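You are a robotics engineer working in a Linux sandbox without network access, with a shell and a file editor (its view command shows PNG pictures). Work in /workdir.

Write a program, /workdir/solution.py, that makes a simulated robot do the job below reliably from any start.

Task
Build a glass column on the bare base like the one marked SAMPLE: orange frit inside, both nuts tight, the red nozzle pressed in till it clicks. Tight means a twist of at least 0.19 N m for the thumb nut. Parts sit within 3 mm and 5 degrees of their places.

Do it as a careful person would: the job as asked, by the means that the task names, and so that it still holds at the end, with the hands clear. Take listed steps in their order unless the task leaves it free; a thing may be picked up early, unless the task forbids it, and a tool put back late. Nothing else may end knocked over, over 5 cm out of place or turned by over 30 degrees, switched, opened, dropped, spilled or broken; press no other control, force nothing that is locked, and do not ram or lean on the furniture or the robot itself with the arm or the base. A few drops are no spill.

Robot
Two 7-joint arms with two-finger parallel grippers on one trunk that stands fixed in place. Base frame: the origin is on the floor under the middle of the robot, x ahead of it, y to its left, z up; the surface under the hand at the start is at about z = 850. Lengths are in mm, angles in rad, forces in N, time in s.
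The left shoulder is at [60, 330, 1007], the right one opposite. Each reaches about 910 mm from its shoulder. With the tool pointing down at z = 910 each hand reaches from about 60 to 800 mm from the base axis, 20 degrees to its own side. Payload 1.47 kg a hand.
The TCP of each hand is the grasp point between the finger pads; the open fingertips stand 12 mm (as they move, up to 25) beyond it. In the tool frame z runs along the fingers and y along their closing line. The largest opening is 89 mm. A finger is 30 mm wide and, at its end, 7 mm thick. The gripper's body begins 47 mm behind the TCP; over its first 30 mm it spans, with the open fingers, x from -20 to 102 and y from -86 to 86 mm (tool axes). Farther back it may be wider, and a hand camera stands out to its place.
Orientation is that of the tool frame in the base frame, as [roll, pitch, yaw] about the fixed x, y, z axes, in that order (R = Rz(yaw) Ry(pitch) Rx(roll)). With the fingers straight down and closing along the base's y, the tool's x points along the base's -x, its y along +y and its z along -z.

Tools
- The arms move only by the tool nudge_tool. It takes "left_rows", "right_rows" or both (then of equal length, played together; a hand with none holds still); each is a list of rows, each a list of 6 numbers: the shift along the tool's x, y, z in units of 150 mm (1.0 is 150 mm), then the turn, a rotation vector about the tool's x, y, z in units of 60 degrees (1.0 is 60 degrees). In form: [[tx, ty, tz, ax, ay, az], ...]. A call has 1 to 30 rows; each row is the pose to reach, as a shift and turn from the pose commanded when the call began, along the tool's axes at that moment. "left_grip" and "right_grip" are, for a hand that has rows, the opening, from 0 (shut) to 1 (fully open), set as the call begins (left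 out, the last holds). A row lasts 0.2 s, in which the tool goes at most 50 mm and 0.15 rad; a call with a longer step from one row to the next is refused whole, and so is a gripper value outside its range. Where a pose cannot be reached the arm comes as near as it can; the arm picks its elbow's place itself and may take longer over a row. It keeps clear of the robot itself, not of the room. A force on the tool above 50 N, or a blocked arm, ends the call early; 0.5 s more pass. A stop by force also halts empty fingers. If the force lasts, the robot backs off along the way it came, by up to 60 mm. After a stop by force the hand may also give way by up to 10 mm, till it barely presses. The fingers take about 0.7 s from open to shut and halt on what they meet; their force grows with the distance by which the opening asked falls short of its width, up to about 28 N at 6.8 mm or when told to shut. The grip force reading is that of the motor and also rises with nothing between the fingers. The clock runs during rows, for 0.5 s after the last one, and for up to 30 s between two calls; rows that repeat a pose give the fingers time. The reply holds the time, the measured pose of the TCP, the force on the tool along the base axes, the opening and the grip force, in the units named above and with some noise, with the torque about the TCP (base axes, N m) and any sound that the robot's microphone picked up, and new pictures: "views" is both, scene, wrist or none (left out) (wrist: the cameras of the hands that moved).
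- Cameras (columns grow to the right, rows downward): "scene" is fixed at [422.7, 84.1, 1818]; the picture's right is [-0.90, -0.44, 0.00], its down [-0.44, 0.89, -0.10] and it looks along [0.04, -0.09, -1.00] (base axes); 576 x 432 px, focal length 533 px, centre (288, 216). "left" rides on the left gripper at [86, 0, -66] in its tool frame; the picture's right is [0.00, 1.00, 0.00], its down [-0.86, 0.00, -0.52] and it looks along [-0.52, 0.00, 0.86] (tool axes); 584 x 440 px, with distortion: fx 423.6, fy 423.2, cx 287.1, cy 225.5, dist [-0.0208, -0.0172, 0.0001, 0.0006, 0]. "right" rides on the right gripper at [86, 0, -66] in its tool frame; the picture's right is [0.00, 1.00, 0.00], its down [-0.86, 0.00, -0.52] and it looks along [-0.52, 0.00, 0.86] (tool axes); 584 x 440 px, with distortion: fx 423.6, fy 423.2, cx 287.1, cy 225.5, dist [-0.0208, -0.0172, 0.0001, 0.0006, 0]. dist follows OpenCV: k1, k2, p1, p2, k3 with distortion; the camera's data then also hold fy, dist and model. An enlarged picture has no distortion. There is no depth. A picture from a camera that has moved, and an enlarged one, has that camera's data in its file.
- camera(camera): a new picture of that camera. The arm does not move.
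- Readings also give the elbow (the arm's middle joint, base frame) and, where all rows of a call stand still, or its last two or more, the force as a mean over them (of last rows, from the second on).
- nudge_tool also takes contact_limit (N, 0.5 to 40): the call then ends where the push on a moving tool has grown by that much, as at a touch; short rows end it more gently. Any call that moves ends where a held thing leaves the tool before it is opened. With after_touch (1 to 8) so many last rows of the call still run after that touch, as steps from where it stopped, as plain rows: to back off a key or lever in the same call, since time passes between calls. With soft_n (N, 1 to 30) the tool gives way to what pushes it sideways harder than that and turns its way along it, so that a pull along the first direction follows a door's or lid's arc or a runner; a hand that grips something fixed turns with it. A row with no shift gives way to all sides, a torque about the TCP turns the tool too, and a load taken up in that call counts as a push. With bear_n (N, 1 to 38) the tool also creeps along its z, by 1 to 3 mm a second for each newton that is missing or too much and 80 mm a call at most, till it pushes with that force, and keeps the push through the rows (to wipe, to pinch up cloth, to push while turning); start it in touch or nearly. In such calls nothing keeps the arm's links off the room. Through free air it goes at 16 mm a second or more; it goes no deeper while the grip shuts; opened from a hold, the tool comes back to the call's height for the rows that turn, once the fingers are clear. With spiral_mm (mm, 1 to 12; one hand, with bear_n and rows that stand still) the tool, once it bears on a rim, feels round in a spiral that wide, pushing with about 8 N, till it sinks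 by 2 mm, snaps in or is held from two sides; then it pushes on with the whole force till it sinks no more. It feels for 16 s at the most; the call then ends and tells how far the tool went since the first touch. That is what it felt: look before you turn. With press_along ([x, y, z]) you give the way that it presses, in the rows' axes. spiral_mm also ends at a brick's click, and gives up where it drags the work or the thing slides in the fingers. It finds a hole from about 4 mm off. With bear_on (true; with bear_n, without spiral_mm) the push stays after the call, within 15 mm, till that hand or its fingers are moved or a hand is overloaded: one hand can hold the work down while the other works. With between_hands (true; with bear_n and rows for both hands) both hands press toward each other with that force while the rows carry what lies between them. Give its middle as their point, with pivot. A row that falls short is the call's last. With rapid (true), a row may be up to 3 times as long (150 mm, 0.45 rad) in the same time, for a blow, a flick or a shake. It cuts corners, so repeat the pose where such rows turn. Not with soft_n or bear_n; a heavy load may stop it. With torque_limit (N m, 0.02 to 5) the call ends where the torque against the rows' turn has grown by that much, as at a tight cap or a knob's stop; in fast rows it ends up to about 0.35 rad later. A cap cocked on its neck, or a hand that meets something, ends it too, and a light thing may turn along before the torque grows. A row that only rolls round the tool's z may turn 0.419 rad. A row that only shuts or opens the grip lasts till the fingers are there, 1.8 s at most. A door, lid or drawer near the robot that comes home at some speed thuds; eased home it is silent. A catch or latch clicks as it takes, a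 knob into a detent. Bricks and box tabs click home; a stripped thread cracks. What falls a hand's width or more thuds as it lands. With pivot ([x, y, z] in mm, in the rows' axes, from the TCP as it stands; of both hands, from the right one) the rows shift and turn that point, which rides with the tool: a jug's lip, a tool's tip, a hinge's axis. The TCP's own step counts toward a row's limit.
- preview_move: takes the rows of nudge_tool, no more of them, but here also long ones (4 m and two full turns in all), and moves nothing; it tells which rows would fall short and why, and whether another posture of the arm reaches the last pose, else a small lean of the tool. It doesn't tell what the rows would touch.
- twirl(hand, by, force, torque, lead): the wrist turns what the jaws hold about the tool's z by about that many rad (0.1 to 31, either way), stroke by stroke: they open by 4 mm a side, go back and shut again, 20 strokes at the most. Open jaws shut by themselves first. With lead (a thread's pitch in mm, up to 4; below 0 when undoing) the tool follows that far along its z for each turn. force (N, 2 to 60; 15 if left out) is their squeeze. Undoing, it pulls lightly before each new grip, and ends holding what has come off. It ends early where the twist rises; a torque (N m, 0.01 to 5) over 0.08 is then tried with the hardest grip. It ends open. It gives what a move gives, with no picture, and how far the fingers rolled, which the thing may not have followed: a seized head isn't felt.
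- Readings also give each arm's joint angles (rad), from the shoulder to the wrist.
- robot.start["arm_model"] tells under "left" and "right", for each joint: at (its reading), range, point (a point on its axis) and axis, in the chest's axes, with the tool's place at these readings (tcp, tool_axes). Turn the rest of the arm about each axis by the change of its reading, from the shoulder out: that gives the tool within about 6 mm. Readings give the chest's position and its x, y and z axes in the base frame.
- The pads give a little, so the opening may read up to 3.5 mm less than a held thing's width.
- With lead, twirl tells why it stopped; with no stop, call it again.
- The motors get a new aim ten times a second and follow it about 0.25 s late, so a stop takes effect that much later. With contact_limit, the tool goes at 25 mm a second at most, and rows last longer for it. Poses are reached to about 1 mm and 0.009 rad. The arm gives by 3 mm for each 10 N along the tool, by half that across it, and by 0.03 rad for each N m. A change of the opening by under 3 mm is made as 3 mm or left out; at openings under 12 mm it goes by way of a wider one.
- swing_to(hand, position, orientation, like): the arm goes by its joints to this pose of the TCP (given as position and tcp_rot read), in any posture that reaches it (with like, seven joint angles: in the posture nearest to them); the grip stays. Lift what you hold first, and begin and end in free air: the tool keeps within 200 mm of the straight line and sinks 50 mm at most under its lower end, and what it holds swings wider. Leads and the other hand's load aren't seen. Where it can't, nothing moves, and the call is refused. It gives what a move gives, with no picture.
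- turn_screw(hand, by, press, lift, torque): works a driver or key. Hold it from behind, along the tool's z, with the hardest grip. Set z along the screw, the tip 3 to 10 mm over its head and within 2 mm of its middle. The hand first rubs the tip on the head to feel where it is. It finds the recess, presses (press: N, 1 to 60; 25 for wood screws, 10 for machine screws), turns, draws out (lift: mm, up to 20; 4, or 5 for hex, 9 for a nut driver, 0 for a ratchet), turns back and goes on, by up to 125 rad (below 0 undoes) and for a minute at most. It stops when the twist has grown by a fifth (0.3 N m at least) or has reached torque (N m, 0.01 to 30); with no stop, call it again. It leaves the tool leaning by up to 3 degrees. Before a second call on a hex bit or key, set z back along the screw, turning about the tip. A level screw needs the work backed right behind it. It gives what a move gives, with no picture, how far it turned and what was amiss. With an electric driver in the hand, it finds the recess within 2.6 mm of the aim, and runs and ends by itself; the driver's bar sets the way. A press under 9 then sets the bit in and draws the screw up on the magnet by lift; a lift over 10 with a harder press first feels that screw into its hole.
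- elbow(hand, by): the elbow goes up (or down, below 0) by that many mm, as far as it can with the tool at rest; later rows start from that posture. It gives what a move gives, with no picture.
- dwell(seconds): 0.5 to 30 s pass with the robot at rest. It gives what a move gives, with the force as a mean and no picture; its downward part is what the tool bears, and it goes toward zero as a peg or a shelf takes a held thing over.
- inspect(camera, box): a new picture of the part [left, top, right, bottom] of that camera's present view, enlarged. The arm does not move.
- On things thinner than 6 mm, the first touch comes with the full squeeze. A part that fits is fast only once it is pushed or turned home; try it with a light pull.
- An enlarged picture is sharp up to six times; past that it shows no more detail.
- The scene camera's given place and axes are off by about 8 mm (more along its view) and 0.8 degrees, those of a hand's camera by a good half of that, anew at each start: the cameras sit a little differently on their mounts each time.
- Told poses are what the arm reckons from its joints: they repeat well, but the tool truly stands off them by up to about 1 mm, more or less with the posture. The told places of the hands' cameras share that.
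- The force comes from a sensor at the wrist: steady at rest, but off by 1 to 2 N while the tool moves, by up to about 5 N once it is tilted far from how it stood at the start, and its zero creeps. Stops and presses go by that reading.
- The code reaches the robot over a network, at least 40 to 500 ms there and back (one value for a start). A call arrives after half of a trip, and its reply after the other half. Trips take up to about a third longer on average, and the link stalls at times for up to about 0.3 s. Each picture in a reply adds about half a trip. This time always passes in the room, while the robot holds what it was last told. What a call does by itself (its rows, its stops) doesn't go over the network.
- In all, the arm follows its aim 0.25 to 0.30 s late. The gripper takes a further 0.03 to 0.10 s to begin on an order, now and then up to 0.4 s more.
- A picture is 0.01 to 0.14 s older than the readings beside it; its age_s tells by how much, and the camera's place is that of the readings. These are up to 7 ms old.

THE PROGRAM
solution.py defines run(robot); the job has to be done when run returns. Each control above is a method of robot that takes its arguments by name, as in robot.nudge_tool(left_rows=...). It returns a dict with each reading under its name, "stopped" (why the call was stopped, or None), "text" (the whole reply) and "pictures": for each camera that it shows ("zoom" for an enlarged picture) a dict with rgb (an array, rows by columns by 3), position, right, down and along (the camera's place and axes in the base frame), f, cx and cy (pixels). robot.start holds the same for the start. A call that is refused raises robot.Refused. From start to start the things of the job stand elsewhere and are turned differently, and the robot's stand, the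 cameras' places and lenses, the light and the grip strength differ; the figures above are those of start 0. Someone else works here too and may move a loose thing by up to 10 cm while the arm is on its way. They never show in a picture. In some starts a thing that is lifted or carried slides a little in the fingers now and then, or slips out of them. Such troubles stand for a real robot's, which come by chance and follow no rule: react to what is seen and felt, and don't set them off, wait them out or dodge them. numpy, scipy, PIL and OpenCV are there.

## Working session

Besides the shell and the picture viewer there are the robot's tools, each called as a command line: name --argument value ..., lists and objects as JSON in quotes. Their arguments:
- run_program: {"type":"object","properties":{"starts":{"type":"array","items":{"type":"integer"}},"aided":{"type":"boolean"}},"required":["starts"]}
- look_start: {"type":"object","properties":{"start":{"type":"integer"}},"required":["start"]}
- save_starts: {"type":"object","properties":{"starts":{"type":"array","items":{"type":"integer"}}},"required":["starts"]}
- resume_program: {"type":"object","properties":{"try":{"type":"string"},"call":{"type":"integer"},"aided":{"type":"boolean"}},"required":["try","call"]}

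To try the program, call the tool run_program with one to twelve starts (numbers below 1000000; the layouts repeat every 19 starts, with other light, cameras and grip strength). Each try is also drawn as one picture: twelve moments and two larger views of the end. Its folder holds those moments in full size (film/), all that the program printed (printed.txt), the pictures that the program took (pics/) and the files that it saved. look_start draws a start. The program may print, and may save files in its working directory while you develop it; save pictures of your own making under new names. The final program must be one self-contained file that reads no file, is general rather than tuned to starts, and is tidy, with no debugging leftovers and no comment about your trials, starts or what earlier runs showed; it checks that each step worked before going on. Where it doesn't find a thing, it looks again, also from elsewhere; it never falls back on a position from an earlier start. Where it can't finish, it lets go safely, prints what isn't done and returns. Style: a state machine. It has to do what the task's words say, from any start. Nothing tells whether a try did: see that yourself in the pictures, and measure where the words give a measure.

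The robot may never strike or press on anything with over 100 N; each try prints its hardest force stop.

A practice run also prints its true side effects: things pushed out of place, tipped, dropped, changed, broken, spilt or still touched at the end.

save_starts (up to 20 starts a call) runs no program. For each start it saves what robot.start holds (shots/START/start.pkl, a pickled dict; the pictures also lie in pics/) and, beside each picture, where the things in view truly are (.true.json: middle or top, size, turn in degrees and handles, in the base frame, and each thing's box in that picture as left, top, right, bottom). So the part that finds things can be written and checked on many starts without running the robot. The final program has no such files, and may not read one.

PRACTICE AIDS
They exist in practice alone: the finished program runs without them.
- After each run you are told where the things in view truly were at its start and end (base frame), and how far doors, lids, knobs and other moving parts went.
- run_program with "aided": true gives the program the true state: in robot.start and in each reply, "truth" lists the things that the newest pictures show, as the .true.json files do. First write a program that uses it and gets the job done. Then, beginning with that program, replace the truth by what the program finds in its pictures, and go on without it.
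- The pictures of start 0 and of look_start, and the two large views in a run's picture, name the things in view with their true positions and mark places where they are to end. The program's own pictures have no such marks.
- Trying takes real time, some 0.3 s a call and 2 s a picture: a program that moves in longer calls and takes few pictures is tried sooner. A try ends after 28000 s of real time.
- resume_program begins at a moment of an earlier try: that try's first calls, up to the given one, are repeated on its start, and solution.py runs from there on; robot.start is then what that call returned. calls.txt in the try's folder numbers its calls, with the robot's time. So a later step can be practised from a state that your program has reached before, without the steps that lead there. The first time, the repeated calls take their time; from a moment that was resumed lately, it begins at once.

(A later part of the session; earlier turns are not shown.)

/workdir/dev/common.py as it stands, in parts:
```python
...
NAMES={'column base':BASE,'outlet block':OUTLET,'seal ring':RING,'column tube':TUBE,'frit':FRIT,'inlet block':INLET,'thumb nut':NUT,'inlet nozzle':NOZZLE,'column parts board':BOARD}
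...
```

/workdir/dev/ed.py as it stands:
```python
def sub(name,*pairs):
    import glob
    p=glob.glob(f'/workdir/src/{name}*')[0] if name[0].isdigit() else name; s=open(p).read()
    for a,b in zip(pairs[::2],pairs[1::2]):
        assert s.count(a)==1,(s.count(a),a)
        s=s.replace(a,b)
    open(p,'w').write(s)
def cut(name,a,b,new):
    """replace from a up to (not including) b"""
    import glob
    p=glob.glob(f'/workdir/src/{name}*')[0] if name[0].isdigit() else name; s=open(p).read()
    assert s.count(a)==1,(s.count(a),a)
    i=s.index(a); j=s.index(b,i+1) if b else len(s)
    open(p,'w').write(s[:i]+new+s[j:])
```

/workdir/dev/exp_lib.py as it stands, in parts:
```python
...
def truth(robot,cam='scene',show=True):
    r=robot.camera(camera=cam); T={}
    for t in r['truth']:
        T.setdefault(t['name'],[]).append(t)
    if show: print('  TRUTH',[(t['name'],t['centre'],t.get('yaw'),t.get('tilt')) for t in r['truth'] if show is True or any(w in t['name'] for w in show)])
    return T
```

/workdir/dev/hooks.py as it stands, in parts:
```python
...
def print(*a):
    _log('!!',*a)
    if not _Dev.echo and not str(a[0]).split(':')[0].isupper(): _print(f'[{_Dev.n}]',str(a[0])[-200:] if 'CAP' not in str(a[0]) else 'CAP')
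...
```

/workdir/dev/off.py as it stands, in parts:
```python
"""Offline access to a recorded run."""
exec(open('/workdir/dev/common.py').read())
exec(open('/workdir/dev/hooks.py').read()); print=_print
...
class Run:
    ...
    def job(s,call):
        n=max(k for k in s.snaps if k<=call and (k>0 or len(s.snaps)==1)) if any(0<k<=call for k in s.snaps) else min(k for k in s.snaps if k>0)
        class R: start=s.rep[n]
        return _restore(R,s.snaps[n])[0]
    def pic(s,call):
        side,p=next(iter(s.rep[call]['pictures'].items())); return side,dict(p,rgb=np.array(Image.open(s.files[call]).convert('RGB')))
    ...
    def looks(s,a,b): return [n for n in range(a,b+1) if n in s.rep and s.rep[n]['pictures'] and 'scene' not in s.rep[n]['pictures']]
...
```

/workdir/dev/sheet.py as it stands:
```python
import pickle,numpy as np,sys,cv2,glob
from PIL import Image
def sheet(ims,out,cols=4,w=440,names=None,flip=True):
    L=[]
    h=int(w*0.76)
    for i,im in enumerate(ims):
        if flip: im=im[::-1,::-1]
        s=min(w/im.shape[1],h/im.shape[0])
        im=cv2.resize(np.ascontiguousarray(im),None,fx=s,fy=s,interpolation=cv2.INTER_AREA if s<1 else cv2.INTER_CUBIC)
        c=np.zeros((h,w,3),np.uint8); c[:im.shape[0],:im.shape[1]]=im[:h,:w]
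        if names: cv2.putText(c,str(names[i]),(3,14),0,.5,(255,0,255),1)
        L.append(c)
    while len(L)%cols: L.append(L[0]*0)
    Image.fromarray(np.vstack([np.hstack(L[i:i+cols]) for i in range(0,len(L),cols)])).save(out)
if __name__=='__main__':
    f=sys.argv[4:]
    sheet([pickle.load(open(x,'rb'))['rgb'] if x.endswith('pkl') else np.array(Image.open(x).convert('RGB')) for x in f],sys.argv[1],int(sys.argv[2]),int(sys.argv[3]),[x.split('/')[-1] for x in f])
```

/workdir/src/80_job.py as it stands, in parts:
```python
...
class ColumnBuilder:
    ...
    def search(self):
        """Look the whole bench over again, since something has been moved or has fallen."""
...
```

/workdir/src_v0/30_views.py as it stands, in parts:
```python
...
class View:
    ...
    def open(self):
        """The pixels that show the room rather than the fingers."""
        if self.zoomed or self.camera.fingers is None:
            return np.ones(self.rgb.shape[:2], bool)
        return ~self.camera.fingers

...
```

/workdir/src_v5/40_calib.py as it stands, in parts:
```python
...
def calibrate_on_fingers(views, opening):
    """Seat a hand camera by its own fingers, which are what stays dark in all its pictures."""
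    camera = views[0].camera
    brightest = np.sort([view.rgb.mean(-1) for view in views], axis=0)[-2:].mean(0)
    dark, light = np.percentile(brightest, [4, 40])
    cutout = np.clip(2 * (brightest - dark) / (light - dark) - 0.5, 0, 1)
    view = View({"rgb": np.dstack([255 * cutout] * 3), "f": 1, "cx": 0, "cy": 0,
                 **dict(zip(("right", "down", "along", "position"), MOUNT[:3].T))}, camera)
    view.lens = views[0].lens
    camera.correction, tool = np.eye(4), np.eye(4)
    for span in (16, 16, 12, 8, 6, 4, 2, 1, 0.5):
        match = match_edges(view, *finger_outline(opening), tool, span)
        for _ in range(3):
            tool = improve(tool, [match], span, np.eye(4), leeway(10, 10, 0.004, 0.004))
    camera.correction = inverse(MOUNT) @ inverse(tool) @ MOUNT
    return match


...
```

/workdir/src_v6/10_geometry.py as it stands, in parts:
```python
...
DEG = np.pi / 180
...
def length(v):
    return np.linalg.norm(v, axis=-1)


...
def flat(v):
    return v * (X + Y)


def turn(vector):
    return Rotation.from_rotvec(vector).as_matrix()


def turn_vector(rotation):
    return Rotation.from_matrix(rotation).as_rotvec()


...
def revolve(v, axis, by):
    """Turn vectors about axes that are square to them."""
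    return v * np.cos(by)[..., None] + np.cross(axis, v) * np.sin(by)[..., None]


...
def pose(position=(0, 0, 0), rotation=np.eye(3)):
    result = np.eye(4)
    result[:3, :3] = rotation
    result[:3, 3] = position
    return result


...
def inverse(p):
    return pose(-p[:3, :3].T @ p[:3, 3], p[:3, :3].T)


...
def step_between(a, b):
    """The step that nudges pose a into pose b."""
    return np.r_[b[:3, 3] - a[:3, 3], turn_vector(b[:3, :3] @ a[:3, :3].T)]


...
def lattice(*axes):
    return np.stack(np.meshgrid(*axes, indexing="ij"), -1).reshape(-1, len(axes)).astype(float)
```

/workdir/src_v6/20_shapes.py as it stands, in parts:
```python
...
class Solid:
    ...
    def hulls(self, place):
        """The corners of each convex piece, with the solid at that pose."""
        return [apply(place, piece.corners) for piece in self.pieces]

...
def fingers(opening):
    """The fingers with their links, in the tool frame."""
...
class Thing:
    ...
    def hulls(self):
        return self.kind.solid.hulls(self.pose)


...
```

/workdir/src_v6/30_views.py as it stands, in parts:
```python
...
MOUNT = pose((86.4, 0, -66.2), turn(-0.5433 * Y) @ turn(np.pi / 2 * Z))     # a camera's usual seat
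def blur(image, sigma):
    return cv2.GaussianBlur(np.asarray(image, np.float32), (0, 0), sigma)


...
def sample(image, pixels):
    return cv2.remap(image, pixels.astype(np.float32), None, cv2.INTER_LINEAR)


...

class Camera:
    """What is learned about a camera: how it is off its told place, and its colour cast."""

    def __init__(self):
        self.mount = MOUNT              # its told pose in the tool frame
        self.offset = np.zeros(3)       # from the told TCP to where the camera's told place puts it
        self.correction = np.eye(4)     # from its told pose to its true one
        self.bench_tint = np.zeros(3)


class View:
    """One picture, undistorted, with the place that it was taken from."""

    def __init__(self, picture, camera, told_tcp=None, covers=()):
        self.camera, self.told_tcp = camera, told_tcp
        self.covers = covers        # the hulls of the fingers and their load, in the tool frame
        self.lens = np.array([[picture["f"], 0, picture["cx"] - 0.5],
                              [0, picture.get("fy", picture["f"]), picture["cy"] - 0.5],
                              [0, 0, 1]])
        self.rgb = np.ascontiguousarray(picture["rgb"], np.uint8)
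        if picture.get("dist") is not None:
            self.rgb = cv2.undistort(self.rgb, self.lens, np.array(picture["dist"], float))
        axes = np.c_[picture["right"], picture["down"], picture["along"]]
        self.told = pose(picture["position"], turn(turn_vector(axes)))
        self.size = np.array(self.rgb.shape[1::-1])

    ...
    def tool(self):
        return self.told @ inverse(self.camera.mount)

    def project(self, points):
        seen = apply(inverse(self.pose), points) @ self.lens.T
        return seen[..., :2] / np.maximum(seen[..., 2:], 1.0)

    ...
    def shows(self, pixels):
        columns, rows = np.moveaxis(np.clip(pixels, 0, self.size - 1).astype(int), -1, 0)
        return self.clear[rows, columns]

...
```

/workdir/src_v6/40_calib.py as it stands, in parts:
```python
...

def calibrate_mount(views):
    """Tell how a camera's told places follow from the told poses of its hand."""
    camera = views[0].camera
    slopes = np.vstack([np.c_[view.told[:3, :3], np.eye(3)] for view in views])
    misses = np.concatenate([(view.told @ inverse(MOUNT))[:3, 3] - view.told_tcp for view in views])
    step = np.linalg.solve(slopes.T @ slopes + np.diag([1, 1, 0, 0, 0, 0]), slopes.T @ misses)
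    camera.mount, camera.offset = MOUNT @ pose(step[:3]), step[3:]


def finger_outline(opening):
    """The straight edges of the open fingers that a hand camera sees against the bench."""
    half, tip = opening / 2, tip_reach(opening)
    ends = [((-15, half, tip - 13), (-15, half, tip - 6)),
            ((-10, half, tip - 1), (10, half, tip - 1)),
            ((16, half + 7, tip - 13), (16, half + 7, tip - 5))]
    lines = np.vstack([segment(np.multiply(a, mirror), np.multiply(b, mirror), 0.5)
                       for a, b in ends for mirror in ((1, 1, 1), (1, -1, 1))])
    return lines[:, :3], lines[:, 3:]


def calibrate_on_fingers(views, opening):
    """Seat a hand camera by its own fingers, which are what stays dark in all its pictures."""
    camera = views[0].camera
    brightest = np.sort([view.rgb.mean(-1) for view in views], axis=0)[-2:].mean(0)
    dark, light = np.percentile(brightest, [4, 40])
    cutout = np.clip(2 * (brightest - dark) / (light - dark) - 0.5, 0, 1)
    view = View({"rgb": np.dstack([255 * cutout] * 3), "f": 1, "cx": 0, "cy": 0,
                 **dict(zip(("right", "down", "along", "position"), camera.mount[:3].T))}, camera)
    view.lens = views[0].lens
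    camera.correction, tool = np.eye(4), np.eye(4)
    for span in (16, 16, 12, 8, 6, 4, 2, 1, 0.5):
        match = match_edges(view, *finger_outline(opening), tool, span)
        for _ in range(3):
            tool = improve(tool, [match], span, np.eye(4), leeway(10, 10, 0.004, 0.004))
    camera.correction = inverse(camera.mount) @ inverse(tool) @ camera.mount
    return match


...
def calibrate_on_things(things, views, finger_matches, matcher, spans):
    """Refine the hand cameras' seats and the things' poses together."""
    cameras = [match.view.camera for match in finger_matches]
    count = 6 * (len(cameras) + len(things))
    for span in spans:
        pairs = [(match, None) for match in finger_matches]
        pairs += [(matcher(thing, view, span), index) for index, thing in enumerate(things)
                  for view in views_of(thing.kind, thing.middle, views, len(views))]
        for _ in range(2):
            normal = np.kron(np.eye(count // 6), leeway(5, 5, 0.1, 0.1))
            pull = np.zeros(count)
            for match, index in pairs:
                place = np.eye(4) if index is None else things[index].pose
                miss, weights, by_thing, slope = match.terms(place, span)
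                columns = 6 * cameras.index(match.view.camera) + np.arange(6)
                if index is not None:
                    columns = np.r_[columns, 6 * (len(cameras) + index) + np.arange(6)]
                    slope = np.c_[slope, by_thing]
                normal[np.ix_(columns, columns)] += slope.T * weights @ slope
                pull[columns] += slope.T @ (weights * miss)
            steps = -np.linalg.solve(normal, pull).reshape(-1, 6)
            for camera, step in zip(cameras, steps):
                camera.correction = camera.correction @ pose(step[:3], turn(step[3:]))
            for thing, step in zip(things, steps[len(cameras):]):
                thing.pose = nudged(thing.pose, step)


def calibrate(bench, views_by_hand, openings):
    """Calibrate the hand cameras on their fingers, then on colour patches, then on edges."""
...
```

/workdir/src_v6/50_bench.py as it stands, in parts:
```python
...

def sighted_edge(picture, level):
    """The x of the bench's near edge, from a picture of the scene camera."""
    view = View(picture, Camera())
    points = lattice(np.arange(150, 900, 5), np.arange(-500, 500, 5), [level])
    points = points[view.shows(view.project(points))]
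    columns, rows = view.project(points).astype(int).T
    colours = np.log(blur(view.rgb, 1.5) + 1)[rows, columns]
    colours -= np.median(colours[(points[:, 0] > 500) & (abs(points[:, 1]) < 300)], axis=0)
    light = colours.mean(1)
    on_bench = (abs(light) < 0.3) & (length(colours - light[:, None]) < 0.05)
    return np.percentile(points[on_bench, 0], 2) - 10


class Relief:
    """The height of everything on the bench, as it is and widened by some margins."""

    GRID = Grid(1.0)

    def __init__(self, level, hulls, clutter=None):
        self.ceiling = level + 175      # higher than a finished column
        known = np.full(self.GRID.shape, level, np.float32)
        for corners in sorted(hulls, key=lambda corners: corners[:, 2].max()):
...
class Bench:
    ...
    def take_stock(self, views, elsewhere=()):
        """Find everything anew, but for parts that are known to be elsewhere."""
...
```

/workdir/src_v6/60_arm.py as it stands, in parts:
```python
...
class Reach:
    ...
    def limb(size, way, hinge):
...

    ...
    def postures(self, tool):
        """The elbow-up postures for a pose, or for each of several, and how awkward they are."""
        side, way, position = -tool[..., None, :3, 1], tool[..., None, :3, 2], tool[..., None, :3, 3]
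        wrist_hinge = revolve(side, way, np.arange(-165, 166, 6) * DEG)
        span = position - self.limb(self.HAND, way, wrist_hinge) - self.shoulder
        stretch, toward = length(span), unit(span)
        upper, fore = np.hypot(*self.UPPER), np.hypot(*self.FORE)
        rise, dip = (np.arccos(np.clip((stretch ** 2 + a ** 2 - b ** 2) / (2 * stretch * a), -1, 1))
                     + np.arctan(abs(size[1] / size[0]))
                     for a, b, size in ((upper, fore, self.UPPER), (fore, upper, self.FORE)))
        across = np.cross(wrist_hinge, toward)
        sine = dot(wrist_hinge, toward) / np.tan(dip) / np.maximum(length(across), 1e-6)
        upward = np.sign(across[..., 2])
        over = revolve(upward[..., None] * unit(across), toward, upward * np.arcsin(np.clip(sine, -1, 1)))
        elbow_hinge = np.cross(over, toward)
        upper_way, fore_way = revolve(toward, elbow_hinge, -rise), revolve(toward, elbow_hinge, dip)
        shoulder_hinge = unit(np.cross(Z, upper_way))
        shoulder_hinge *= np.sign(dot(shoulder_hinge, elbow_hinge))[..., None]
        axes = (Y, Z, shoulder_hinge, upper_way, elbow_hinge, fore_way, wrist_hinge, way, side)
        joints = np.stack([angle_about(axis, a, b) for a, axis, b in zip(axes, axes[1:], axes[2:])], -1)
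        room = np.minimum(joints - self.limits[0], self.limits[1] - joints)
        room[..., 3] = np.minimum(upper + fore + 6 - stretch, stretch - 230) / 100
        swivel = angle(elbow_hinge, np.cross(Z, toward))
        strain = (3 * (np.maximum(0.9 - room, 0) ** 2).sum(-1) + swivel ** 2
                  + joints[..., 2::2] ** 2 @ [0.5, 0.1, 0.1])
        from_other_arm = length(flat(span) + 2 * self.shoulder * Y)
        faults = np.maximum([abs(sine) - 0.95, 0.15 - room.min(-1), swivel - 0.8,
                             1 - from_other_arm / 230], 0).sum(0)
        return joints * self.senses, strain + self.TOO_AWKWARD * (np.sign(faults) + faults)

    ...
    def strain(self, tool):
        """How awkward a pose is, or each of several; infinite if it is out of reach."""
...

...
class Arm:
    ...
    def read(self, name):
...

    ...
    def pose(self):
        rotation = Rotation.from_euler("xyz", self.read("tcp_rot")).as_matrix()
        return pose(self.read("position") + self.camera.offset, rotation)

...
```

```bash
cd /workdir && cat > /tmp/a.py <<'E'
exec(open('/workdir/dev/off.py').read())
r=Run('038_start88')
for c in (591,616,663,747,772,822):
    j=r.job(c); a=j.arms[0]; j.link.reply=r.rep[c]; T=a.pose
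    q=a.posture; R=a.reach
    axes=[Y,Z]
    for joint in q*R.senses: axes.append(revolve(axes[-2],axes[-1],joint))
    uw,eh,fw,wh,way,side=axes[3:]
    el=R.shoulder+R.limb(R.UPPER,uw,eh); wr=el+R.limb(R.FORE,fw,eh)
    print(c,np.round(q,2).tolist(),'z',np.round(T[:3,2],2).tolist(),'wrist',wr,'d',length(flat(wr-j.arms[1].reach.shoulder)),'other elbow',r.rep[c]['right_elbow'],r.rep[c]['right_position'], R.strain(T))
E
python3 /tmp/a.py; grep -h "would meet\|refused" runs/03*/log.txt | sed -E 's/.*(row [0-9]+: [^;]*|refused.*);.*/\1/' | sed -E 's/row [0-9]+//' | sort | uniq -c; grep -l "other arm" runs/0*/log.txt
```

```text
591 [0.61, 0.53, 0.87, 1.85, -1.92, 1.71, 2.13] z [1.0, 0.07, -0.03] wrist [ 178.7 -130.2 1109.1] d 232.39099280146013 other elbow [-37.0, -238.9, 1273.0] [221.0, -550.0, 1152.3] 3.5473488662313146
616 [0.62, 0.52, 0.87, 1.85, -1.91, 1.7, 2.13] z [1.0, 0.07, -0.04] wrist [ 178.4 -130.9 1113.2] d 231.60520982394837 other elbow [-37.0, -238.9, 1273.0] [221.1, -550.0, 1152.3] 3.4404412272361413
663 [0.62, 0.54, 0.87, 1.85, -1.93, 1.72, 2.14] z [1.0, 0.06, -0.02] wrist [ 178.1 -130.6 1107.6] d 231.6855676909677 other elbow [-37.0, -238.9, 1273.0] [221.1, -549.9, 1152.3] 3.678615221857452
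747 [0.61, 0.54, 0.88, 1.85, -1.93, 1.72, 2.13] z [1.0, 0.07, -0.03] wrist [ 179.2 -130.6 1108.6] d 232.30293345815193 other elbow [-38.0, -239.1, 1273.0] [220.3, -550.1, 1152.1] 3.5610966930088876
772 [0.62, 0.53, 0.86, 1.85, -1.93, 1.7, 2.13] z [1.0, 0.06, -0.03] wrist [ 178.3 -130.  1110.1] d 232.28025288066905 other elbow [-38.0, -239.1, 1273.0] [220.3, -550.1, 1152.1] 3.5255850760162177
822 [1.58, 0.27, -0.35, 2.09, -1.93, 1.11, 2.45] z [0.97, -0.23, -0.0] wrist [ 191.6  -73.8 1092.4] d 288.00322123920523 other elbow [-38.0, -239.1, 1273.0] [220.3, -550.2, 1152.1] 3.7386003975824433
      6 : the arm would meet the other arm
     10 refused a call: it found no way there
runs/028_start12/log.txt
runs/032_start3/log.txt
runs/038_start88/log.txt
```

```bash
cd /workdir && ls runs/038_start89/pics/*scene*.png && python3 - <<'E'
from PIL import Image
import glob
fs=[sorted(glob.glob(f'/workdir/runs/038_start{n}/pics/*scene*.png'))[-1] for n in (89,88)]
im=Image.new('RGB',(1152,432))
for i,f in enumerate(fs): im.paste(Image.open(f),(576*i,0))
im.save('/tmp/s.png')
E
```

```text
runs/038_start89/pics/000_scene.png
runs/038_start89/pics/014_scene.png
```

View /tmp/s.png

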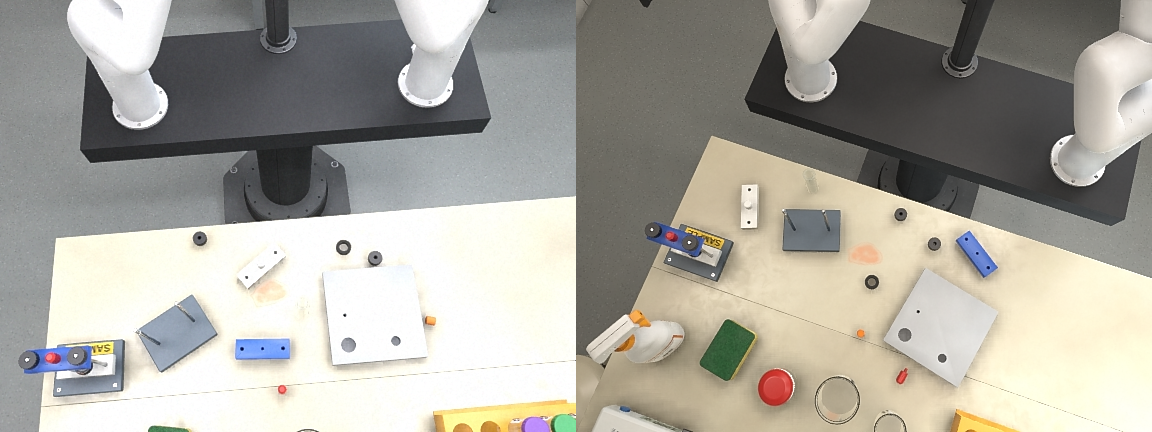

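```bash
cd /workdir && python3 - <<'E'
exec(open('/workdir/dev/ed.py').read())
cut('50','def sighted_edge','class Relief','''def sighted_edge(picture, level):
    """The x of the bench's near edge: where the scene camera's picture turns to the darker floor."""
    view, places = View(picture, Camera()), np.arange(560, 150, -5)
    lines = view.project(lattice(places, np.arange(-400, 400, 5), [level])).reshape(len(places), -1, 2)
    light = np.ma.array(sample(blur(view.rgb, 1), lines).mean(-1), mask=~view.shows(lines))
    light = np.ma.median(light, axis=1)
    return places[12 + np.ma.argmax(light[12:] < 0.85 * light[9:-3])]


''')
E
sed -n 1,30p src/50_bench.py; cat > /tmp/a.py <<'E'
exec(open('/workdir/dev/off.py').read())
import json
out=[]
for d in sorted(glob.glob('/workdir/runs/0[23]*/rec.pkl')):
    n=d.split('/')[-2]
    try: r=Run(n)
    except Exception: continue
    c=[k for k in r.rep if r.calls[k][0]=='camera']
    if not c: continue
    f=sorted(glob.glob(r.dir+'/pics/*scene.png'))[-1]
    p=dict(r.rep[c[0]]['pictures']['scene'],rgb=np.array(Image.open(f).convert('RGB')))
    old=[l for l in open(r.dir+'/log.txt') if 'edge' in l][:1]
    e=[int(sighted_edge(dict(p,rgb=np.clip(p['rgb']*g,0,255).astype(np.uint8)),850)) for g in (1,.6,1.3)]
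    out.append(f"{n[9:]}:{old[0].split('edge')[1].split()[0] if old else ''}>{e}")
print(' '.join(out))
E
python3 /tmp/a.py
```

```text
# ---------------------------------------------------------------------------
# What is known about the bench.
# ---------------------------------------------------------------------------

TALLEST = 240.0     # what is not known about a place is taken to be this high


def convincing(thing, share=1.0):
    """Glass and steel rods show fewer of their edges than other things do."""
    return thing.score > share * {TUBE: 0.2, BASE: 0.25}.get(thing.kind, 0.35)


def sighted_edge(picture, level):
    """The x of the bench's near edge: where the scene camera's picture turns to the darker floor."""
    view, places = View(picture, Camera()), np.arange(560, 150, -5)
    lines = view.project(lattice(places, np.arange(-400, 400, 5), [level])).reshape(len(places), -1, 2)
    light = np.ma.array(sample(blur(view.rgb, 1), lines).mean(-1), mask=~view.shows(lines))
    light = np.ma.median(light, axis=1)
    return places[12 + np.ma.argmax(light[12:] < 0.85 * light[9:-3])]


class Relief:
    """The height of everything on the bench, as it is and widened by some margins."""

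    GRID = Grid(1.0)

    def __init__(self, level, hulls, clutter=None):
        self.ceiling = level + 175      # higher than a finished column
3:245.0>[245, 245, 245] 9:300.0>[305, 305, 300] 1:410.0>[410, 410, 410] 4:385.0>[355, 355, 350] 6:410.0>[410, 410, 410] 7:405.0>[410, 410, 410] 1:410.0>[410, 410, 410] 12:315.0>[315, 315, 315] 13:405.0>[405, 405, 405] 14:405.0>[405, 405, 405] 17:405.0>[400, 400, 400] 3:245.0>[245, 245, 245] 4:385.0>[355, 355, 350] 6:410.0>[410, 410, 410] 7:405.0>[410, 410, 410] 9:300.0>[305, 305, 300] 1:410.0>[410, 410, 410] 12:315.0>[315, 315, 315] 1:410.0>[410, 410, 410] 12:315.0>[315, 315, 315] 6:410.0>[410, 410, 410] 7:405.0>[410, 410, 410] 1:410.0>[410, 410, 410] 3:245.0>[245, 245, 245] 4:390.0>[355, 355, 350] 6:410.0>[410, 410, 410] 7:405.0>[410, 410, 410] 9:300.0>[305, 305, 300] 1:410.0>[410, 410, 410] 3:245.0>[245, 245, 245] 4:390.0>[355, 355, 350] 6:410.0>[410, 410, 410] 7:405.0>[410, 410, 410] 38:365.0>[365, 365, 365] 40:445.0>[440, 440, 440] 43:360.0>[360, 360, 360] 46:260.0>[250, 250, 250] 48:305.0>[310, 310, 310] 49:250.0>[255, 255, 255] 50:310.0>[315, 315, 315] 51:400.0>[400, 400, 400] 52:420.0>[420, 420, 420] 53:410.0>[410, 410, 410] 54:355.0>[355, 355, 355] 56:310.0>[305, 305, 305] 1:410.0>[410, 410, 410] 12:315.0>[315, 315, 315] 13:405.0>[405, 405, 405] 14:405.0>[405, 405, 405] 16:355.0>[355, 355, 355] 18:325.0>[325, 325, 325] 3:245.0>[245, 245, 245] 4:390.0>[355, 355, 350] 6:410.0>[410, 410, 410] 7:405.0>[410, 410, 410] 9:300.0>[305, 305, 300] 58:395.0>[400, 400, 400] 59:475.0>[475, 475, 475] 60:265.0>[265, 265, 265] 61:350.0>[355, 355, 355] 63:405.0>[405, 405, 405] 64:410.0>[410, 410, 410] 65:270.0>[265, 265, 265] 66:300.0>[300, 300, 300] 67:300.0>[300, 300, 300] 74:395.0>[395, 395, 395] 75:300.0>[300, 300, 300] 74:395.0>[395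, 395, 395] 76:345.0>[345, 345, 345] 78:445.0>[450, 450, 450] 81:350.0>[350, 350, 355] 84:260.0>[260, 260, 260] 86:295.0>[295, 295, 295] 88:300.0>[300, 300, 300] 89:165.0>[415, 415, 415] 91:405.0>[405, 405, 405] 92:360.0>[365, 365, 365] 94:295.0>[295, 295, 295]
```

```bash
cd /workdir && cat > /tmp/b.py <<'E'
exec(open('/workdir/dev/off.py').read())
import re
for d in sorted(glob.glob('/workdir/runs/038*/rec.pkl')):
    n=d.split('/')[-2]; r=Run(n); j=r.job(60)
    L=[' '.join(l.split()) for l in open(r.dir+'/log.txt')]
    for a in j.arms:
        c=a.camera; T=c.mount@c.correction; d=step_between(MOUNT,T)
        mv=[]
        for i,l in enumerate(L):
            if ' hand ' in l and 'err' in l and f'nudge {a.side[0]} ' in L[i-1] and 'ring' not in l and 'tube' not in l:
                mv.append([float(x) for x in re.search(r'err \[(.*?)\]',l).group(1).split()])
        print(n[9:],a.side[0],'lvl',round(j.bench.level,1),'mount',c.mount[:3,3]-MOUNT[:3,3],'off',c.offset,'true',d[:3],d[3:]/DEG,'handerr',np.median(mv,0) if mv else '')
E
python3 /tmp/b.py
```

```text
74 l lvl 850.0 mount [ 0.  -0.  -0.3] off [0.3 1.3 0.2] true [ 1.9 -0.  -3.4] [0.1 0.  0.2] handerr [-0.1  1.  -0.7]
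74 r lvl 850.0 mount [-3.  -0.   4.9] off [-1.2  0.4 -0.2] true [ 7.1  2.8 -8.7] [-0.1  0.2  0.4] handerr [-1.3 -0.4 -0.5]
76 l lvl 850.0 mount [-0.1 -0.   0.3] off [-1.2 -0.4  0.8] true [-0.1  2.5 -0.4] [-0.  -0.3 -0.6] handerr [-0.9 -1.2 -0.2]
76 r lvl 850.0 mount [ 0.  -0.1 -0.2] off [ 0.5 -1.2 -0. ] true [4.6 2.4 7.5] [ 0.1  0.3 -0.1] handerr [ 0.2 -1.1 -0.2]
78 l lvl 849.5 mount [-0.  -0.1  0.2] off [-0.9  1.3  0.9] true [ 0.5  0.8 -4. ] [ 0.1 -0.2 -0.3] handerr [-1.2 -0.1  0.5]
78 r lvl 849.5 mount [ 0.2 -0.1 -0.3] off [-1.1 -0.9 -0.1] true [-4.6  3.5  3.8] [ 0.2  0.4 -0.4] handerr [-1.8 -0.6 -0.2]
81 l lvl 850.0 mount [-0.   0.1 -0.1] off [ 0.5 -0.9  0.4] true [ 1.4  0.5 -2.6] [0.3 0.1 0.1] handerr 
81 r lvl 850.0 mount [-0.1  0.1  0.3] off [1.  0.3 0.4] true [ 4.2  2.7 -1.1] [ 0.3  0.2 -0.4] handerr [0.7 0.  0.4]
84 l lvl 850.0 mount [ 0.  -0.  -0.1] off [ 1.3 -0.3  0.5] true [ 2.4 -0.3 -3.8] [0.5 0.1 0.4] handerr [ 0.6 -0.1 -0.3]
84 r lvl 850.0 mount [ 0. -0.  0.] off [0.1 1.2 0.1] true [-2.9 -0.  -0.5] [ 0.3 -0.3 -0.1] handerr [ 0.6  1.3 -0.1]
86 l lvl 849.6 mount [ 0.2 -0.  -0.4] off [-1.1 -0.1  0.1] true [ 3.9  2.4 -2.9] [-0.2 -0.6 -0.2] handerr [-1.3 -0.2 -1.1]
86 r lvl 849.6 mount [ 0.  -0.1 -0.1] off [ 0.  -0.9  0.1] true [ 6.3  5.5 -6.2] [-0.3  0.1  0.1] handerr [ 0.  -0.8 -0.7]
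88 l lvl 849.7 mount [ 0.  -0.   0.1] off [-1.1 -0.1  0.5] true [ 5.5 -1.4 -6. ] [0.4 0.1 0.2] handerr [-1.  -0.2 -0.1]
88 r lvl 849.7 mount [ 0.  -0.1  0.1] off [ 0.  -1.   0.2] true [-0.6 -2.5  2.6] [ 0.2 -0.2 -0.8] handerr [ 0.2 -0.8 -0.3]
89 l lvl 850.0 mount [-0.1  0.   0.4] off [ 1.1 -0.2  1.1] true [-3.8  1.4  6.7] [0.1 0.4 0. ] handerr [ 1.6 -0.1  0.3]
89 r lvl 850.0 mount [ 0.   0.1 -0.1] off [0.2 1.3 0. ] true [ 1.7  1.1 -0.1] [0.3 0.4 0.4] handerr [ 0.5  1.1 -0.2]
91 l lvl 849.9 mount [ 0.1 -0.  -0.1] off [-0.3  1.3  0.3] true [-3.6 -0.3 -1.6] [0.4 0.3 0.5] handerr 
91 r lvl 849.9 mount [-0.  -0.1  0.3] off [-1.3 -0.2  0.3] true [5.  3.9 3.8] [ 0.2 -0.2  0.2] handerr [-0.9 -0.9  0. ]
92 l lvl 848.8 mount [0.  0.  0.1] off [-1.1  0.1  0.5] true [ 1.6 -0.1 -5.1] [-0.1  0.2  0.4] handerr 
92 r lvl 848.8 mount [ 3.  -0.  -1.7] off [ 0.2 -0.9 -3.2] true [-3.4  0.1 -4. ] [-0.2 -0.5  0.5] handerr [-0.2 -1.1 -3.8]
94 l lvl 850.0 mount [ 0.1 -0.  -0.2] off [1.1 0.2 0.2] true [ 0.2  2.4 -4.5] [-0.4 -0.4  0.1] handerr 
94 r lvl 850.0 mount [-0.   0.  -0.1] off [ 0.1  1.2 -0. ] true [-6.6  6.9 10.7] [-0.2  0.5  0.1] handerr [ 0.   1.  -0.2]
```

```bash
cd /workdir && cat > /tmp/b.py <<'E'
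exec(open('/workdir/dev/off.py').read())
for n in ('038_start92','038_start74'):
    r=Run(n); print(n); out=[]
    for c in r.looks(1,330):
        side,p=next(iter(r.rep[c]['pictures'].items()))
        if side!='right': continue
        told=pose(p['position'],turn(turn_vector(np.c_[p['right'],p['down'],p['along']])))
        m=(told@inverse(MOUNT))[:3,3]-r.rep[c]['right_position']
        out.append(f"{c}:{m@told[:3,:3]} w{r.rep[c]['right_grip_width']:.0f}")
    print(' '.join(' '.join(out).split()))
E
python3 /tmp/b.py
```

```text
038_start92
35:[-0.8 -3.2 -0.2] w89 37:[-0.7 -2.5 0.4] w89 39:[-0.3 -2.4 0.7] w89 41:[ 0.1 -2.4 0.1] w89 44:[ 0.7 -2.9 0. ] w89 46:[ 0.8 -3.2 -0.1] w89 48:[ 0.6 -3.5 -0.4] w89 51:[-0. -3.7 -0.7] w89 110:[ 0.3 -2.1 0.3] w46 115:[ 0.3 -2.1 0.6] w46 123:[ 0.6 -2.5 0.3] w32 129:[-0.2 -2.5 0.7] w32 132:[ 0. -2.3 0.5] w32 137:[-0.1 -2.2 0.5] w32 148:[ 1. -2.7 0.3] w89 151:[ 0.4 -2.2 0.4] w89 154:[ 0.7 -2.6 0.2] w89 157:[ 0.4 -2.5 0.4] w89 160:[ 0.2 -2.2 0.5] w38 164:[ 0.2 -2.2 0.5] w38 169:[ 0.3 -2. 0.3] w24 175:[ 0.3 -2.4 0.3] w24 180:[ 0.4 -2.5 0.3] w24 185:[ 0.4 -2.4 0.4] w24 194:[ 0.9 -2.9 0.3] w89 196:[ 0.9 -2.7 0.2] w89 199:[ 0.9 -2.5 0.2] w28 203:[ 0.8 -2.5 0.1] w28 210:[ 1. -2.3 0.2] w14 216:[ 0.6 -2.5 0.2] w14 219:[ 0.8 -2.6 0.1] w14 224:[ 0.6 -2.5 0.2] w14 234:[ 0.9 -2.7 -0.4] w89 237:[ 0.4 -2.5 0.1] w89 240:[ 0.8 -2.2 0.5] w46 244:[ 0.8 -2.7 0.4] w46 249:[ 0.8 -2.3 0.1] w33 253:[-0.2 -2.5 0.1] w33 257:[-0.2 -2.3 0.3] w33 261:[-0.3 -2.2 0.4] w33 273:[ 0.7 -2.5 -0.2] w89 275:[ 0.6 -2.2 0.2] w89 278:[-0.3 -2.3 0.2] w46 282:[-0.1 -2.1 0.6] w46 290:[-0.2 -2.2 0.4] w32 294:[ 0. -2.4 0.7] w32 297:[-0.1 -2.2 0.5] w32 301:[-0.2 -2.1 0.4] w32 312:[ 1.1 -2.6 0.1] w89 314:[ 0.5 -2.2 0.4] w89 317:[ 0.7 -2.5 0.2] w39 321:[ 0.4 -2.5 0.2] w39 329:[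 0.6 -2.6 0.1] w24
038_start74
39:[ 0.5 -1.3 5.2] w89 43:[-1.2 -1. 5.7] w89 45:[-0.9 -0.6 5.7] w89 48:[-1. 0.2 5.9] w89 50:[-0.4 1.3 6.2] w89 52:[0.1 1.2 5.9] w89 54:[0.9 0.8 6.3] w89 57:[ 1.1 -0. 6.1] w89 62:[-1. 0.3 5.7] w42 65:[-1.2 0.3 5.8] w42 70:[-1.3 0.5 6. ] w26 74:[0.1 1.1 6.6] w26 77:[0. 1.2 6.6] w26 83:[-0.1 1.3 6.4] w26 95:[-1. 0.4 6.2] w89 97:[-1.5 -0.4 6. ] w89 111:[-0.9 0.4 6.6] w88 113:[-1.4 0.1 6.1] w88 116:[-0.3 1. 6.6] w46 120:[-0.2 1. 6.5] w46 126:[-0.6 0.8 6.5] w32 132:[-1. -0.8 5.7] w32 135:[-1.2 -0.6 5.6] w32 139:[-1.1 -0.8 5.7] w32 152:[-0.9 0.9 6.6] w89 154:[-1.2 0.2 5.9] w89 156:[-1.1 0.9 6.6] w89 158:[-1.2 0. 6.1] w89 161:[-1.2 0.8 6.2] w38 165:[-1. 0.8 5.9] w38 172:[-1.3 0.5 6. ] w23 176:[-1.1 -0.4 5.8] w23 179:[-1.2 -0.2 6. ] w23 185:[-1.3 -0.7 6.1] w23 194:[-0.9 0.7 6.3] w89 196:[-1.3 0.2 6.1] w89 199:[-1.2 0.5 6. ] w29 203:[-1.5 0.4 6.3] w29 211:[-1.5 0.4 6.2] w14 215:[-1.1 0.7 6.5] w14 218:[-1.2 0.6 6.4] w14 222:[-1.2 0.7 6.4] w14 231:[-0.9 1. 6.7] w89 233:[-1.5 0.2 6.1] w89 236:[-0.2 -0.8 5.3] w46 240:[ 0.2 -1. 5. ] w46 247:[-0.2 -0.9 5.1] w32 251:[-1.3 -0.4 5.8] w32 254:[-1.1 -0.7 5.4] w32 258:[-0.9 -0.6 5.7] w32 269:[-0.6 0.7 6.7] w89 271:[-1.3 -0. 5.9] w89 274:[-0.8 0.9 6.5] w38 278:[-0.8 0.7 6.4] w38 284:[-0.8 1. 6.6] w24 288:[-0.8 1. 6.7] w24 291:[-0.7 0.9 6.4] w24 295:[-0.5 1. 6.4] w24 306:[-1. 0.9 6.4] w88 308:[-1.5 0.3 6. ] w89 325:[0.4 1. 6.4] w89 327:[-0.7 0.8 6.6] w89
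```

```bash
cd /workdir && cat dev/common.py; nproc; cat > /tmp/b.py <<'E'
exec(open('/workdir/dev/off.py').read())
for n in ('038_start92','038_start74','038_start76','038_start84'):
    r=Run(n)
    for sd in ('left','right'):
        out=[];M=[]
        for c in r.looks(1,630):
            side,p=next(iter(r.rep[c]['pictures'].items()))
            if side!=sd: continue
            told=pose(p['position'],turn(turn_vector(np.c_[p['right'],p['down'],p['along']])))
            T=told@inverse(MOUNT); R=Rotation.from_euler('xyz',r.rep[c][sd+'_tcp_rot']).as_matrix()
            out.append(1000*turn_vector(T[:3,:3]@R.T)); M.append(T[:3,3]-r.rep[c][sd+'_position'])
        print(n,sd,len(out),'rot mrad',np.mean(out,0),np.std(out,0),'pos',np.mean(M,0),np.std(M,0))
print(p['right'],p['position'],r.rep[c]['right_tcp_rot'])
E
python3 /tmp/b.py
```

```text
import glob,pickle,sys,time
sys.path.insert(0,'/workdir/dev')
for _f in sorted(glob.glob('/workdir/src/*.py')): exec(compile(open(_f).read(),_f,'exec'))
from sheet import sheet
from PIL import Image
np.set_printoptions(precision=2,suppress=True,linewidth=170)
NAMES={'column base':BASE,'outlet block':OUTLET,'seal ring':RING,'column tube':TUBE,'frit':FRIT,'inlet block':INLET,'thumb nut':NUT,'inlet nozzle':NOZZLE,'column parts board':BOARD}
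def load_survey(f):
    S=pickle.load(open(f,'rb')); cams={h:Camera() for h in('left','right','scene')}
    V=[]; truth={}; other={}
    for s in S:
        v=View(s,cams[s['side']]); v.side=s['side']; v.reading=s.get('reading'); V.append(v); v.pic=s
        if v.side!='scene': v.covers=fingers(88.9).hulls(v.told@inverse(MOUNT))
        for t in s['truth'] or []:
            if t['name'] in NAMES:
                c=np.array(t['centre'],float)
                if t['name']=='column base': c[2]=857
                truth[t['name'],tuple(c)]=dict(t,centre=c,kind=NAMES[t['name']])
            elif 'centre' in t and 'size' in t: other[t['name'],tuple(t['centre'])]=t
    return cams,V,list(truth.values()),list(other.values())
def overlay(v,items,mm=None,size=400,c=None):
    c=items[0][1][:3,3] if c is None else c; mm=mm or items[0][0].radius*1.25
    r=mm/v.pixel_mm(c); uv=v.project(c); k=size/2/r
    M=np.array([[k,0,size/2-k*uv[0]],[0,k,size*.38-k*uv[1]]])
    im=cv2.warpAffine(v.rgb,M,(size,int(size*.76)),flags=cv2.INTER_CUBIC)
    for so,T in items:
        for p in v.project(apply(T,visible_edges(so,T,v)[0]))@M[:,:2].T+M[:,2]:
            if abs(p).max()<5000: cv2.circle(im,tuple(int(round(x*16)) for x in p),10,(0,255,0),-1,cv2.LINE_AA,4)
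    return im
def calibrated(f,b=None):
    cams,V,truth,other=load_survey(f); b=b or Bench(); C,b.level,b.near_edge,T=pickle.load(open(f.replace('survey','cal'),'rb'))
    for h in C: cams[h].__dict__.update(C[h])
    for t,(p,s) in zip([b.base,b.board]+b.loose,T): t.pose,t.score=p,s
    return b,V[:-1],truth,other
def relief_image(b,other=()):
    r=b.relief(); im=cv2.applyColorMap(np.uint8(np.clip(r.layers[1]-850,0,255)),cv2.COLORMAP_TURBO)[...,::-1].copy()
    for t in other:
        c=Relief.GRID.cells(np.array(t['centre'],float))[::-1]; cv2.circle(im,tuple(map(int,c)),int(min(t['size'][:2])/2),(255,255,255),2); cv2.putText(im,str(int(t['centre'][2]+t['size'][2]/2-850)),tuple(map(int,c)),0,.9,(255,255,255),2)
    return im[100:800,50:1200]
2
038_start92 left 16 rot mrad [1.3 1.  0.9] [0.8 0.6 0.6] pos [-1.1  0.2  0.4] [0.2 0.2 0.2]
038_start92 right 76 rot mrad [1.1 1.  0.8] [0.6 0.6 0.6] pos [ 1.3  0.4 -1.5] [1.1 1.1 0.3]
038_start74 left 18 rot mrad [ 0.4  0.1 -0.6] [0.8 0.5 0.6] pos [0.3 1.3 0.5] [0.1 0.2 0.1]
038_start74 right 76 rot mrad [ 0.4  0.  -0.6] [0.6 0.6 0.7] pos [-2.5 -1.  -5.1] [1.9 1.4 0.4]
038_start76 left 26 rot mrad [ 0.4 -0.2 -1.4] [0.7 0.5 0.6] pos [-1.2 -0.4  0.5] [0.1 0.1 0.2]
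038_start76 right 66 rot mrad [ 0.5 -0.3 -1. ] [0.6 0.7 0.5] pos [ 0.4 -1.2  0.1] [0.2 0.2 0.2]
038_start84 left 32 rot mrad [-0.8  0.5 -0.4] [0.7 0.6 0.5] pos [ 1.3 -0.3  0.5] [0.2 0.2 0.1]
038_start84 right 78 rot mrad [-0.9  0.6 -0.4] [0.6 0.7 0.6] pos [0.1 1.2 0.1] [0.2 0.1 0.2]
[-0.8 -0.3 -0.6] [ 317.9 -259.4 1161.4] [3.138, 0.001, 0.0]
```

```bash
cd /workdir && python3 - <<'E'
exec(open('/workdir/dev/ed.py').read())
cut('30','class Camera:','        self.lens = ','''class Camera:
    """What is learned about a hand's camera: its pose in the tool frame, and its colour cast."""

    def __init__(self):
        self.mount = MOUNT
        self.bench_tint = np.zeros(3)


class View:
    """One picture, undistorted, with the pose of the tool that it was taken from."""

    def __init__(self, picture, camera, tcp=None, covers=()):
        self.camera = camera
        self.covers = covers        # the hulls of the fingers and their load, in the tool frame
''')
cut('30','        self.told = pose(','    def project','''        self.tool = pose(picture["position"], turn(turn_vector(axes))) @ inverse(MOUNT)
        if tcp is not None:         # the arm's own reading is truer than the camera's told place
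            self.tool[:3, 3] = tcp
        self.size = np.array(self.rgb.shape[1::-1])

    @property
    def pose(self):
        return self.tool @ self.camera.mount

''')
cut('40','def calibrate_mount','def finger_outline','')
sub('40','camera.mount[:3].T))}','MOUNT[:3].T))}','camera.correction, tool = np.eye(4), np.eye(4)','camera.mount, tool = MOUNT, np.eye(4)',
 'camera.correction = inverse(camera.mount) @ inverse(tool) @ camera.mount','camera.mount = inverse(tool) @ MOUNT',
 'camera.correction = camera.correction @','camera.mount = camera.mount @','        calibrate_mount(views)\n','')
sub('60','self.read("position") + self.camera.offset','self.read("position")','1 - from_other_arm / 230','1 - from_other_arm / 265')
E
grep -n "told\b\|correction\|\.offset" src/*.py
cat > /tmp/c.py <<'E'
import sys
src=sys.argv[1]
exec(open('/workdir/dev/off.py').read().replace("exec(open('/workdir/dev/common.py').read())",f"exec(open('/workdir/dev/common.py').read().replace('/src/','/{src}/'))"))
res={}
for d in sorted(glob.glob('/workdir/runs/03[138]*/rec.pkl')):
    n=d.split('/')[-2]; r=Run(n); c0=min(k for k in r.snaps if k>0)
    cams={s:Camera() for s in('left','right')}; V={s:[] for s in cams}; op={}; truth={}
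    for c in r.looks(1,c0):
        s,p=r.pic(c); dd=r.rep[c]; op[s]=dd[s+'_grip_width']
        V[s].append(View(p,cams[s],np.array(dd[s+'_position']),fingers(round(op[s])).hulls(np.eye(4))))
        for t in dd.get('truth') or []:
            if t['name'] in NAMES: truth[t['name'],tuple(t['centre'])]=np.array(t['centre'])-70*Z*(t['name']=='column base')
    b=Bench(); calibrate(b,list(V.values()),list(op.values())); b.take_stock(sum(V.values(),[]))
    E=[];S=[]
    for t in [b.base]+b.loose:
        c=[t.middle-v for (nm,_),v in truth.items() if NAMES[nm] is t.kind]
        if t.score and c and min(map(length,c))<8: E.append(min(c,key=length)); S.append(t.score)
    res[n]=(b.level,np.mean(E,0) if E else 0*X,np.std(E,0) if E else 0*X,len(S),np.mean(S),[step_between(MOUNT,c.mount@getattr(c,'correction',np.eye(4)))[:3] for c in cams.values()])
pickle.dump(res,open(f'/tmp/cal_{src}.pkl','wb'))
E
export OMP_NUM_THREADS=1 OPENBLAS_NUM_THREADS=1; (python3 /tmp/c.py src & python3 /tmp/c.py src_v6; wait) 2>&1 | tail; python3 - <<'E'
import pickle,numpy as np
np.set_printoptions(precision=1,suppress=True)
A,B=[pickle.load(open(f'/tmp/cal_{s}.pkl','rb')) for s in('src_v6','src')]
for n in A: print(' '.join(f"{n[9:]} {A[n][0]:.1f} {A[n][1]} {A[n][3]} {A[n][4]:.2f} > {B[n][0]:.1f} {B[n][1]} {B[n][3]} {B[n][4]:.2f} dm {abs(np.array(A[n][5])-B[n][5]).max():.1f}".split()))
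for R in A,B: print(np.round(np.sqrt(np.mean([r[1]**2 for r in R.values()],0)),2).tolist(),np.round(np.mean([r[2] for r in R.values()],0),2).tolist(),np.mean([r[4] for r in R.values()]))
E
```

```text
src/30_views.py:63:        if tcp is not None:         # the arm's own reading is truer than the camera's told place
src/35_find.py:185:    """Plates of that kind lying on the bench, told by their rims: the rest may be covered."""
Still running in the background as job /tmp/bash_jobs.1000/9d332140e47f (pid 15164).
```

```bash
ps aux | grep c.py | head -3; cat /tmp/bash_jobs.1000/9d332140e47f/stdout | tail -40; free -m
```

```text
agent    15628  0.0  0.0   4320  2648 ?        S    18:06   0:00 grep c.py
src/30_views.py:63:        if tcp is not None:         # the arm's own reading is truer than the camera's told place
src/35_find.py:185:    """Plates of that kind lying on the bench, told by their rims: the rest may be covered."""
               total        used        free      shared  buff/cache   available
Mem:            3984         884        2801          13         544        3100
Swap:              0           0           0
```

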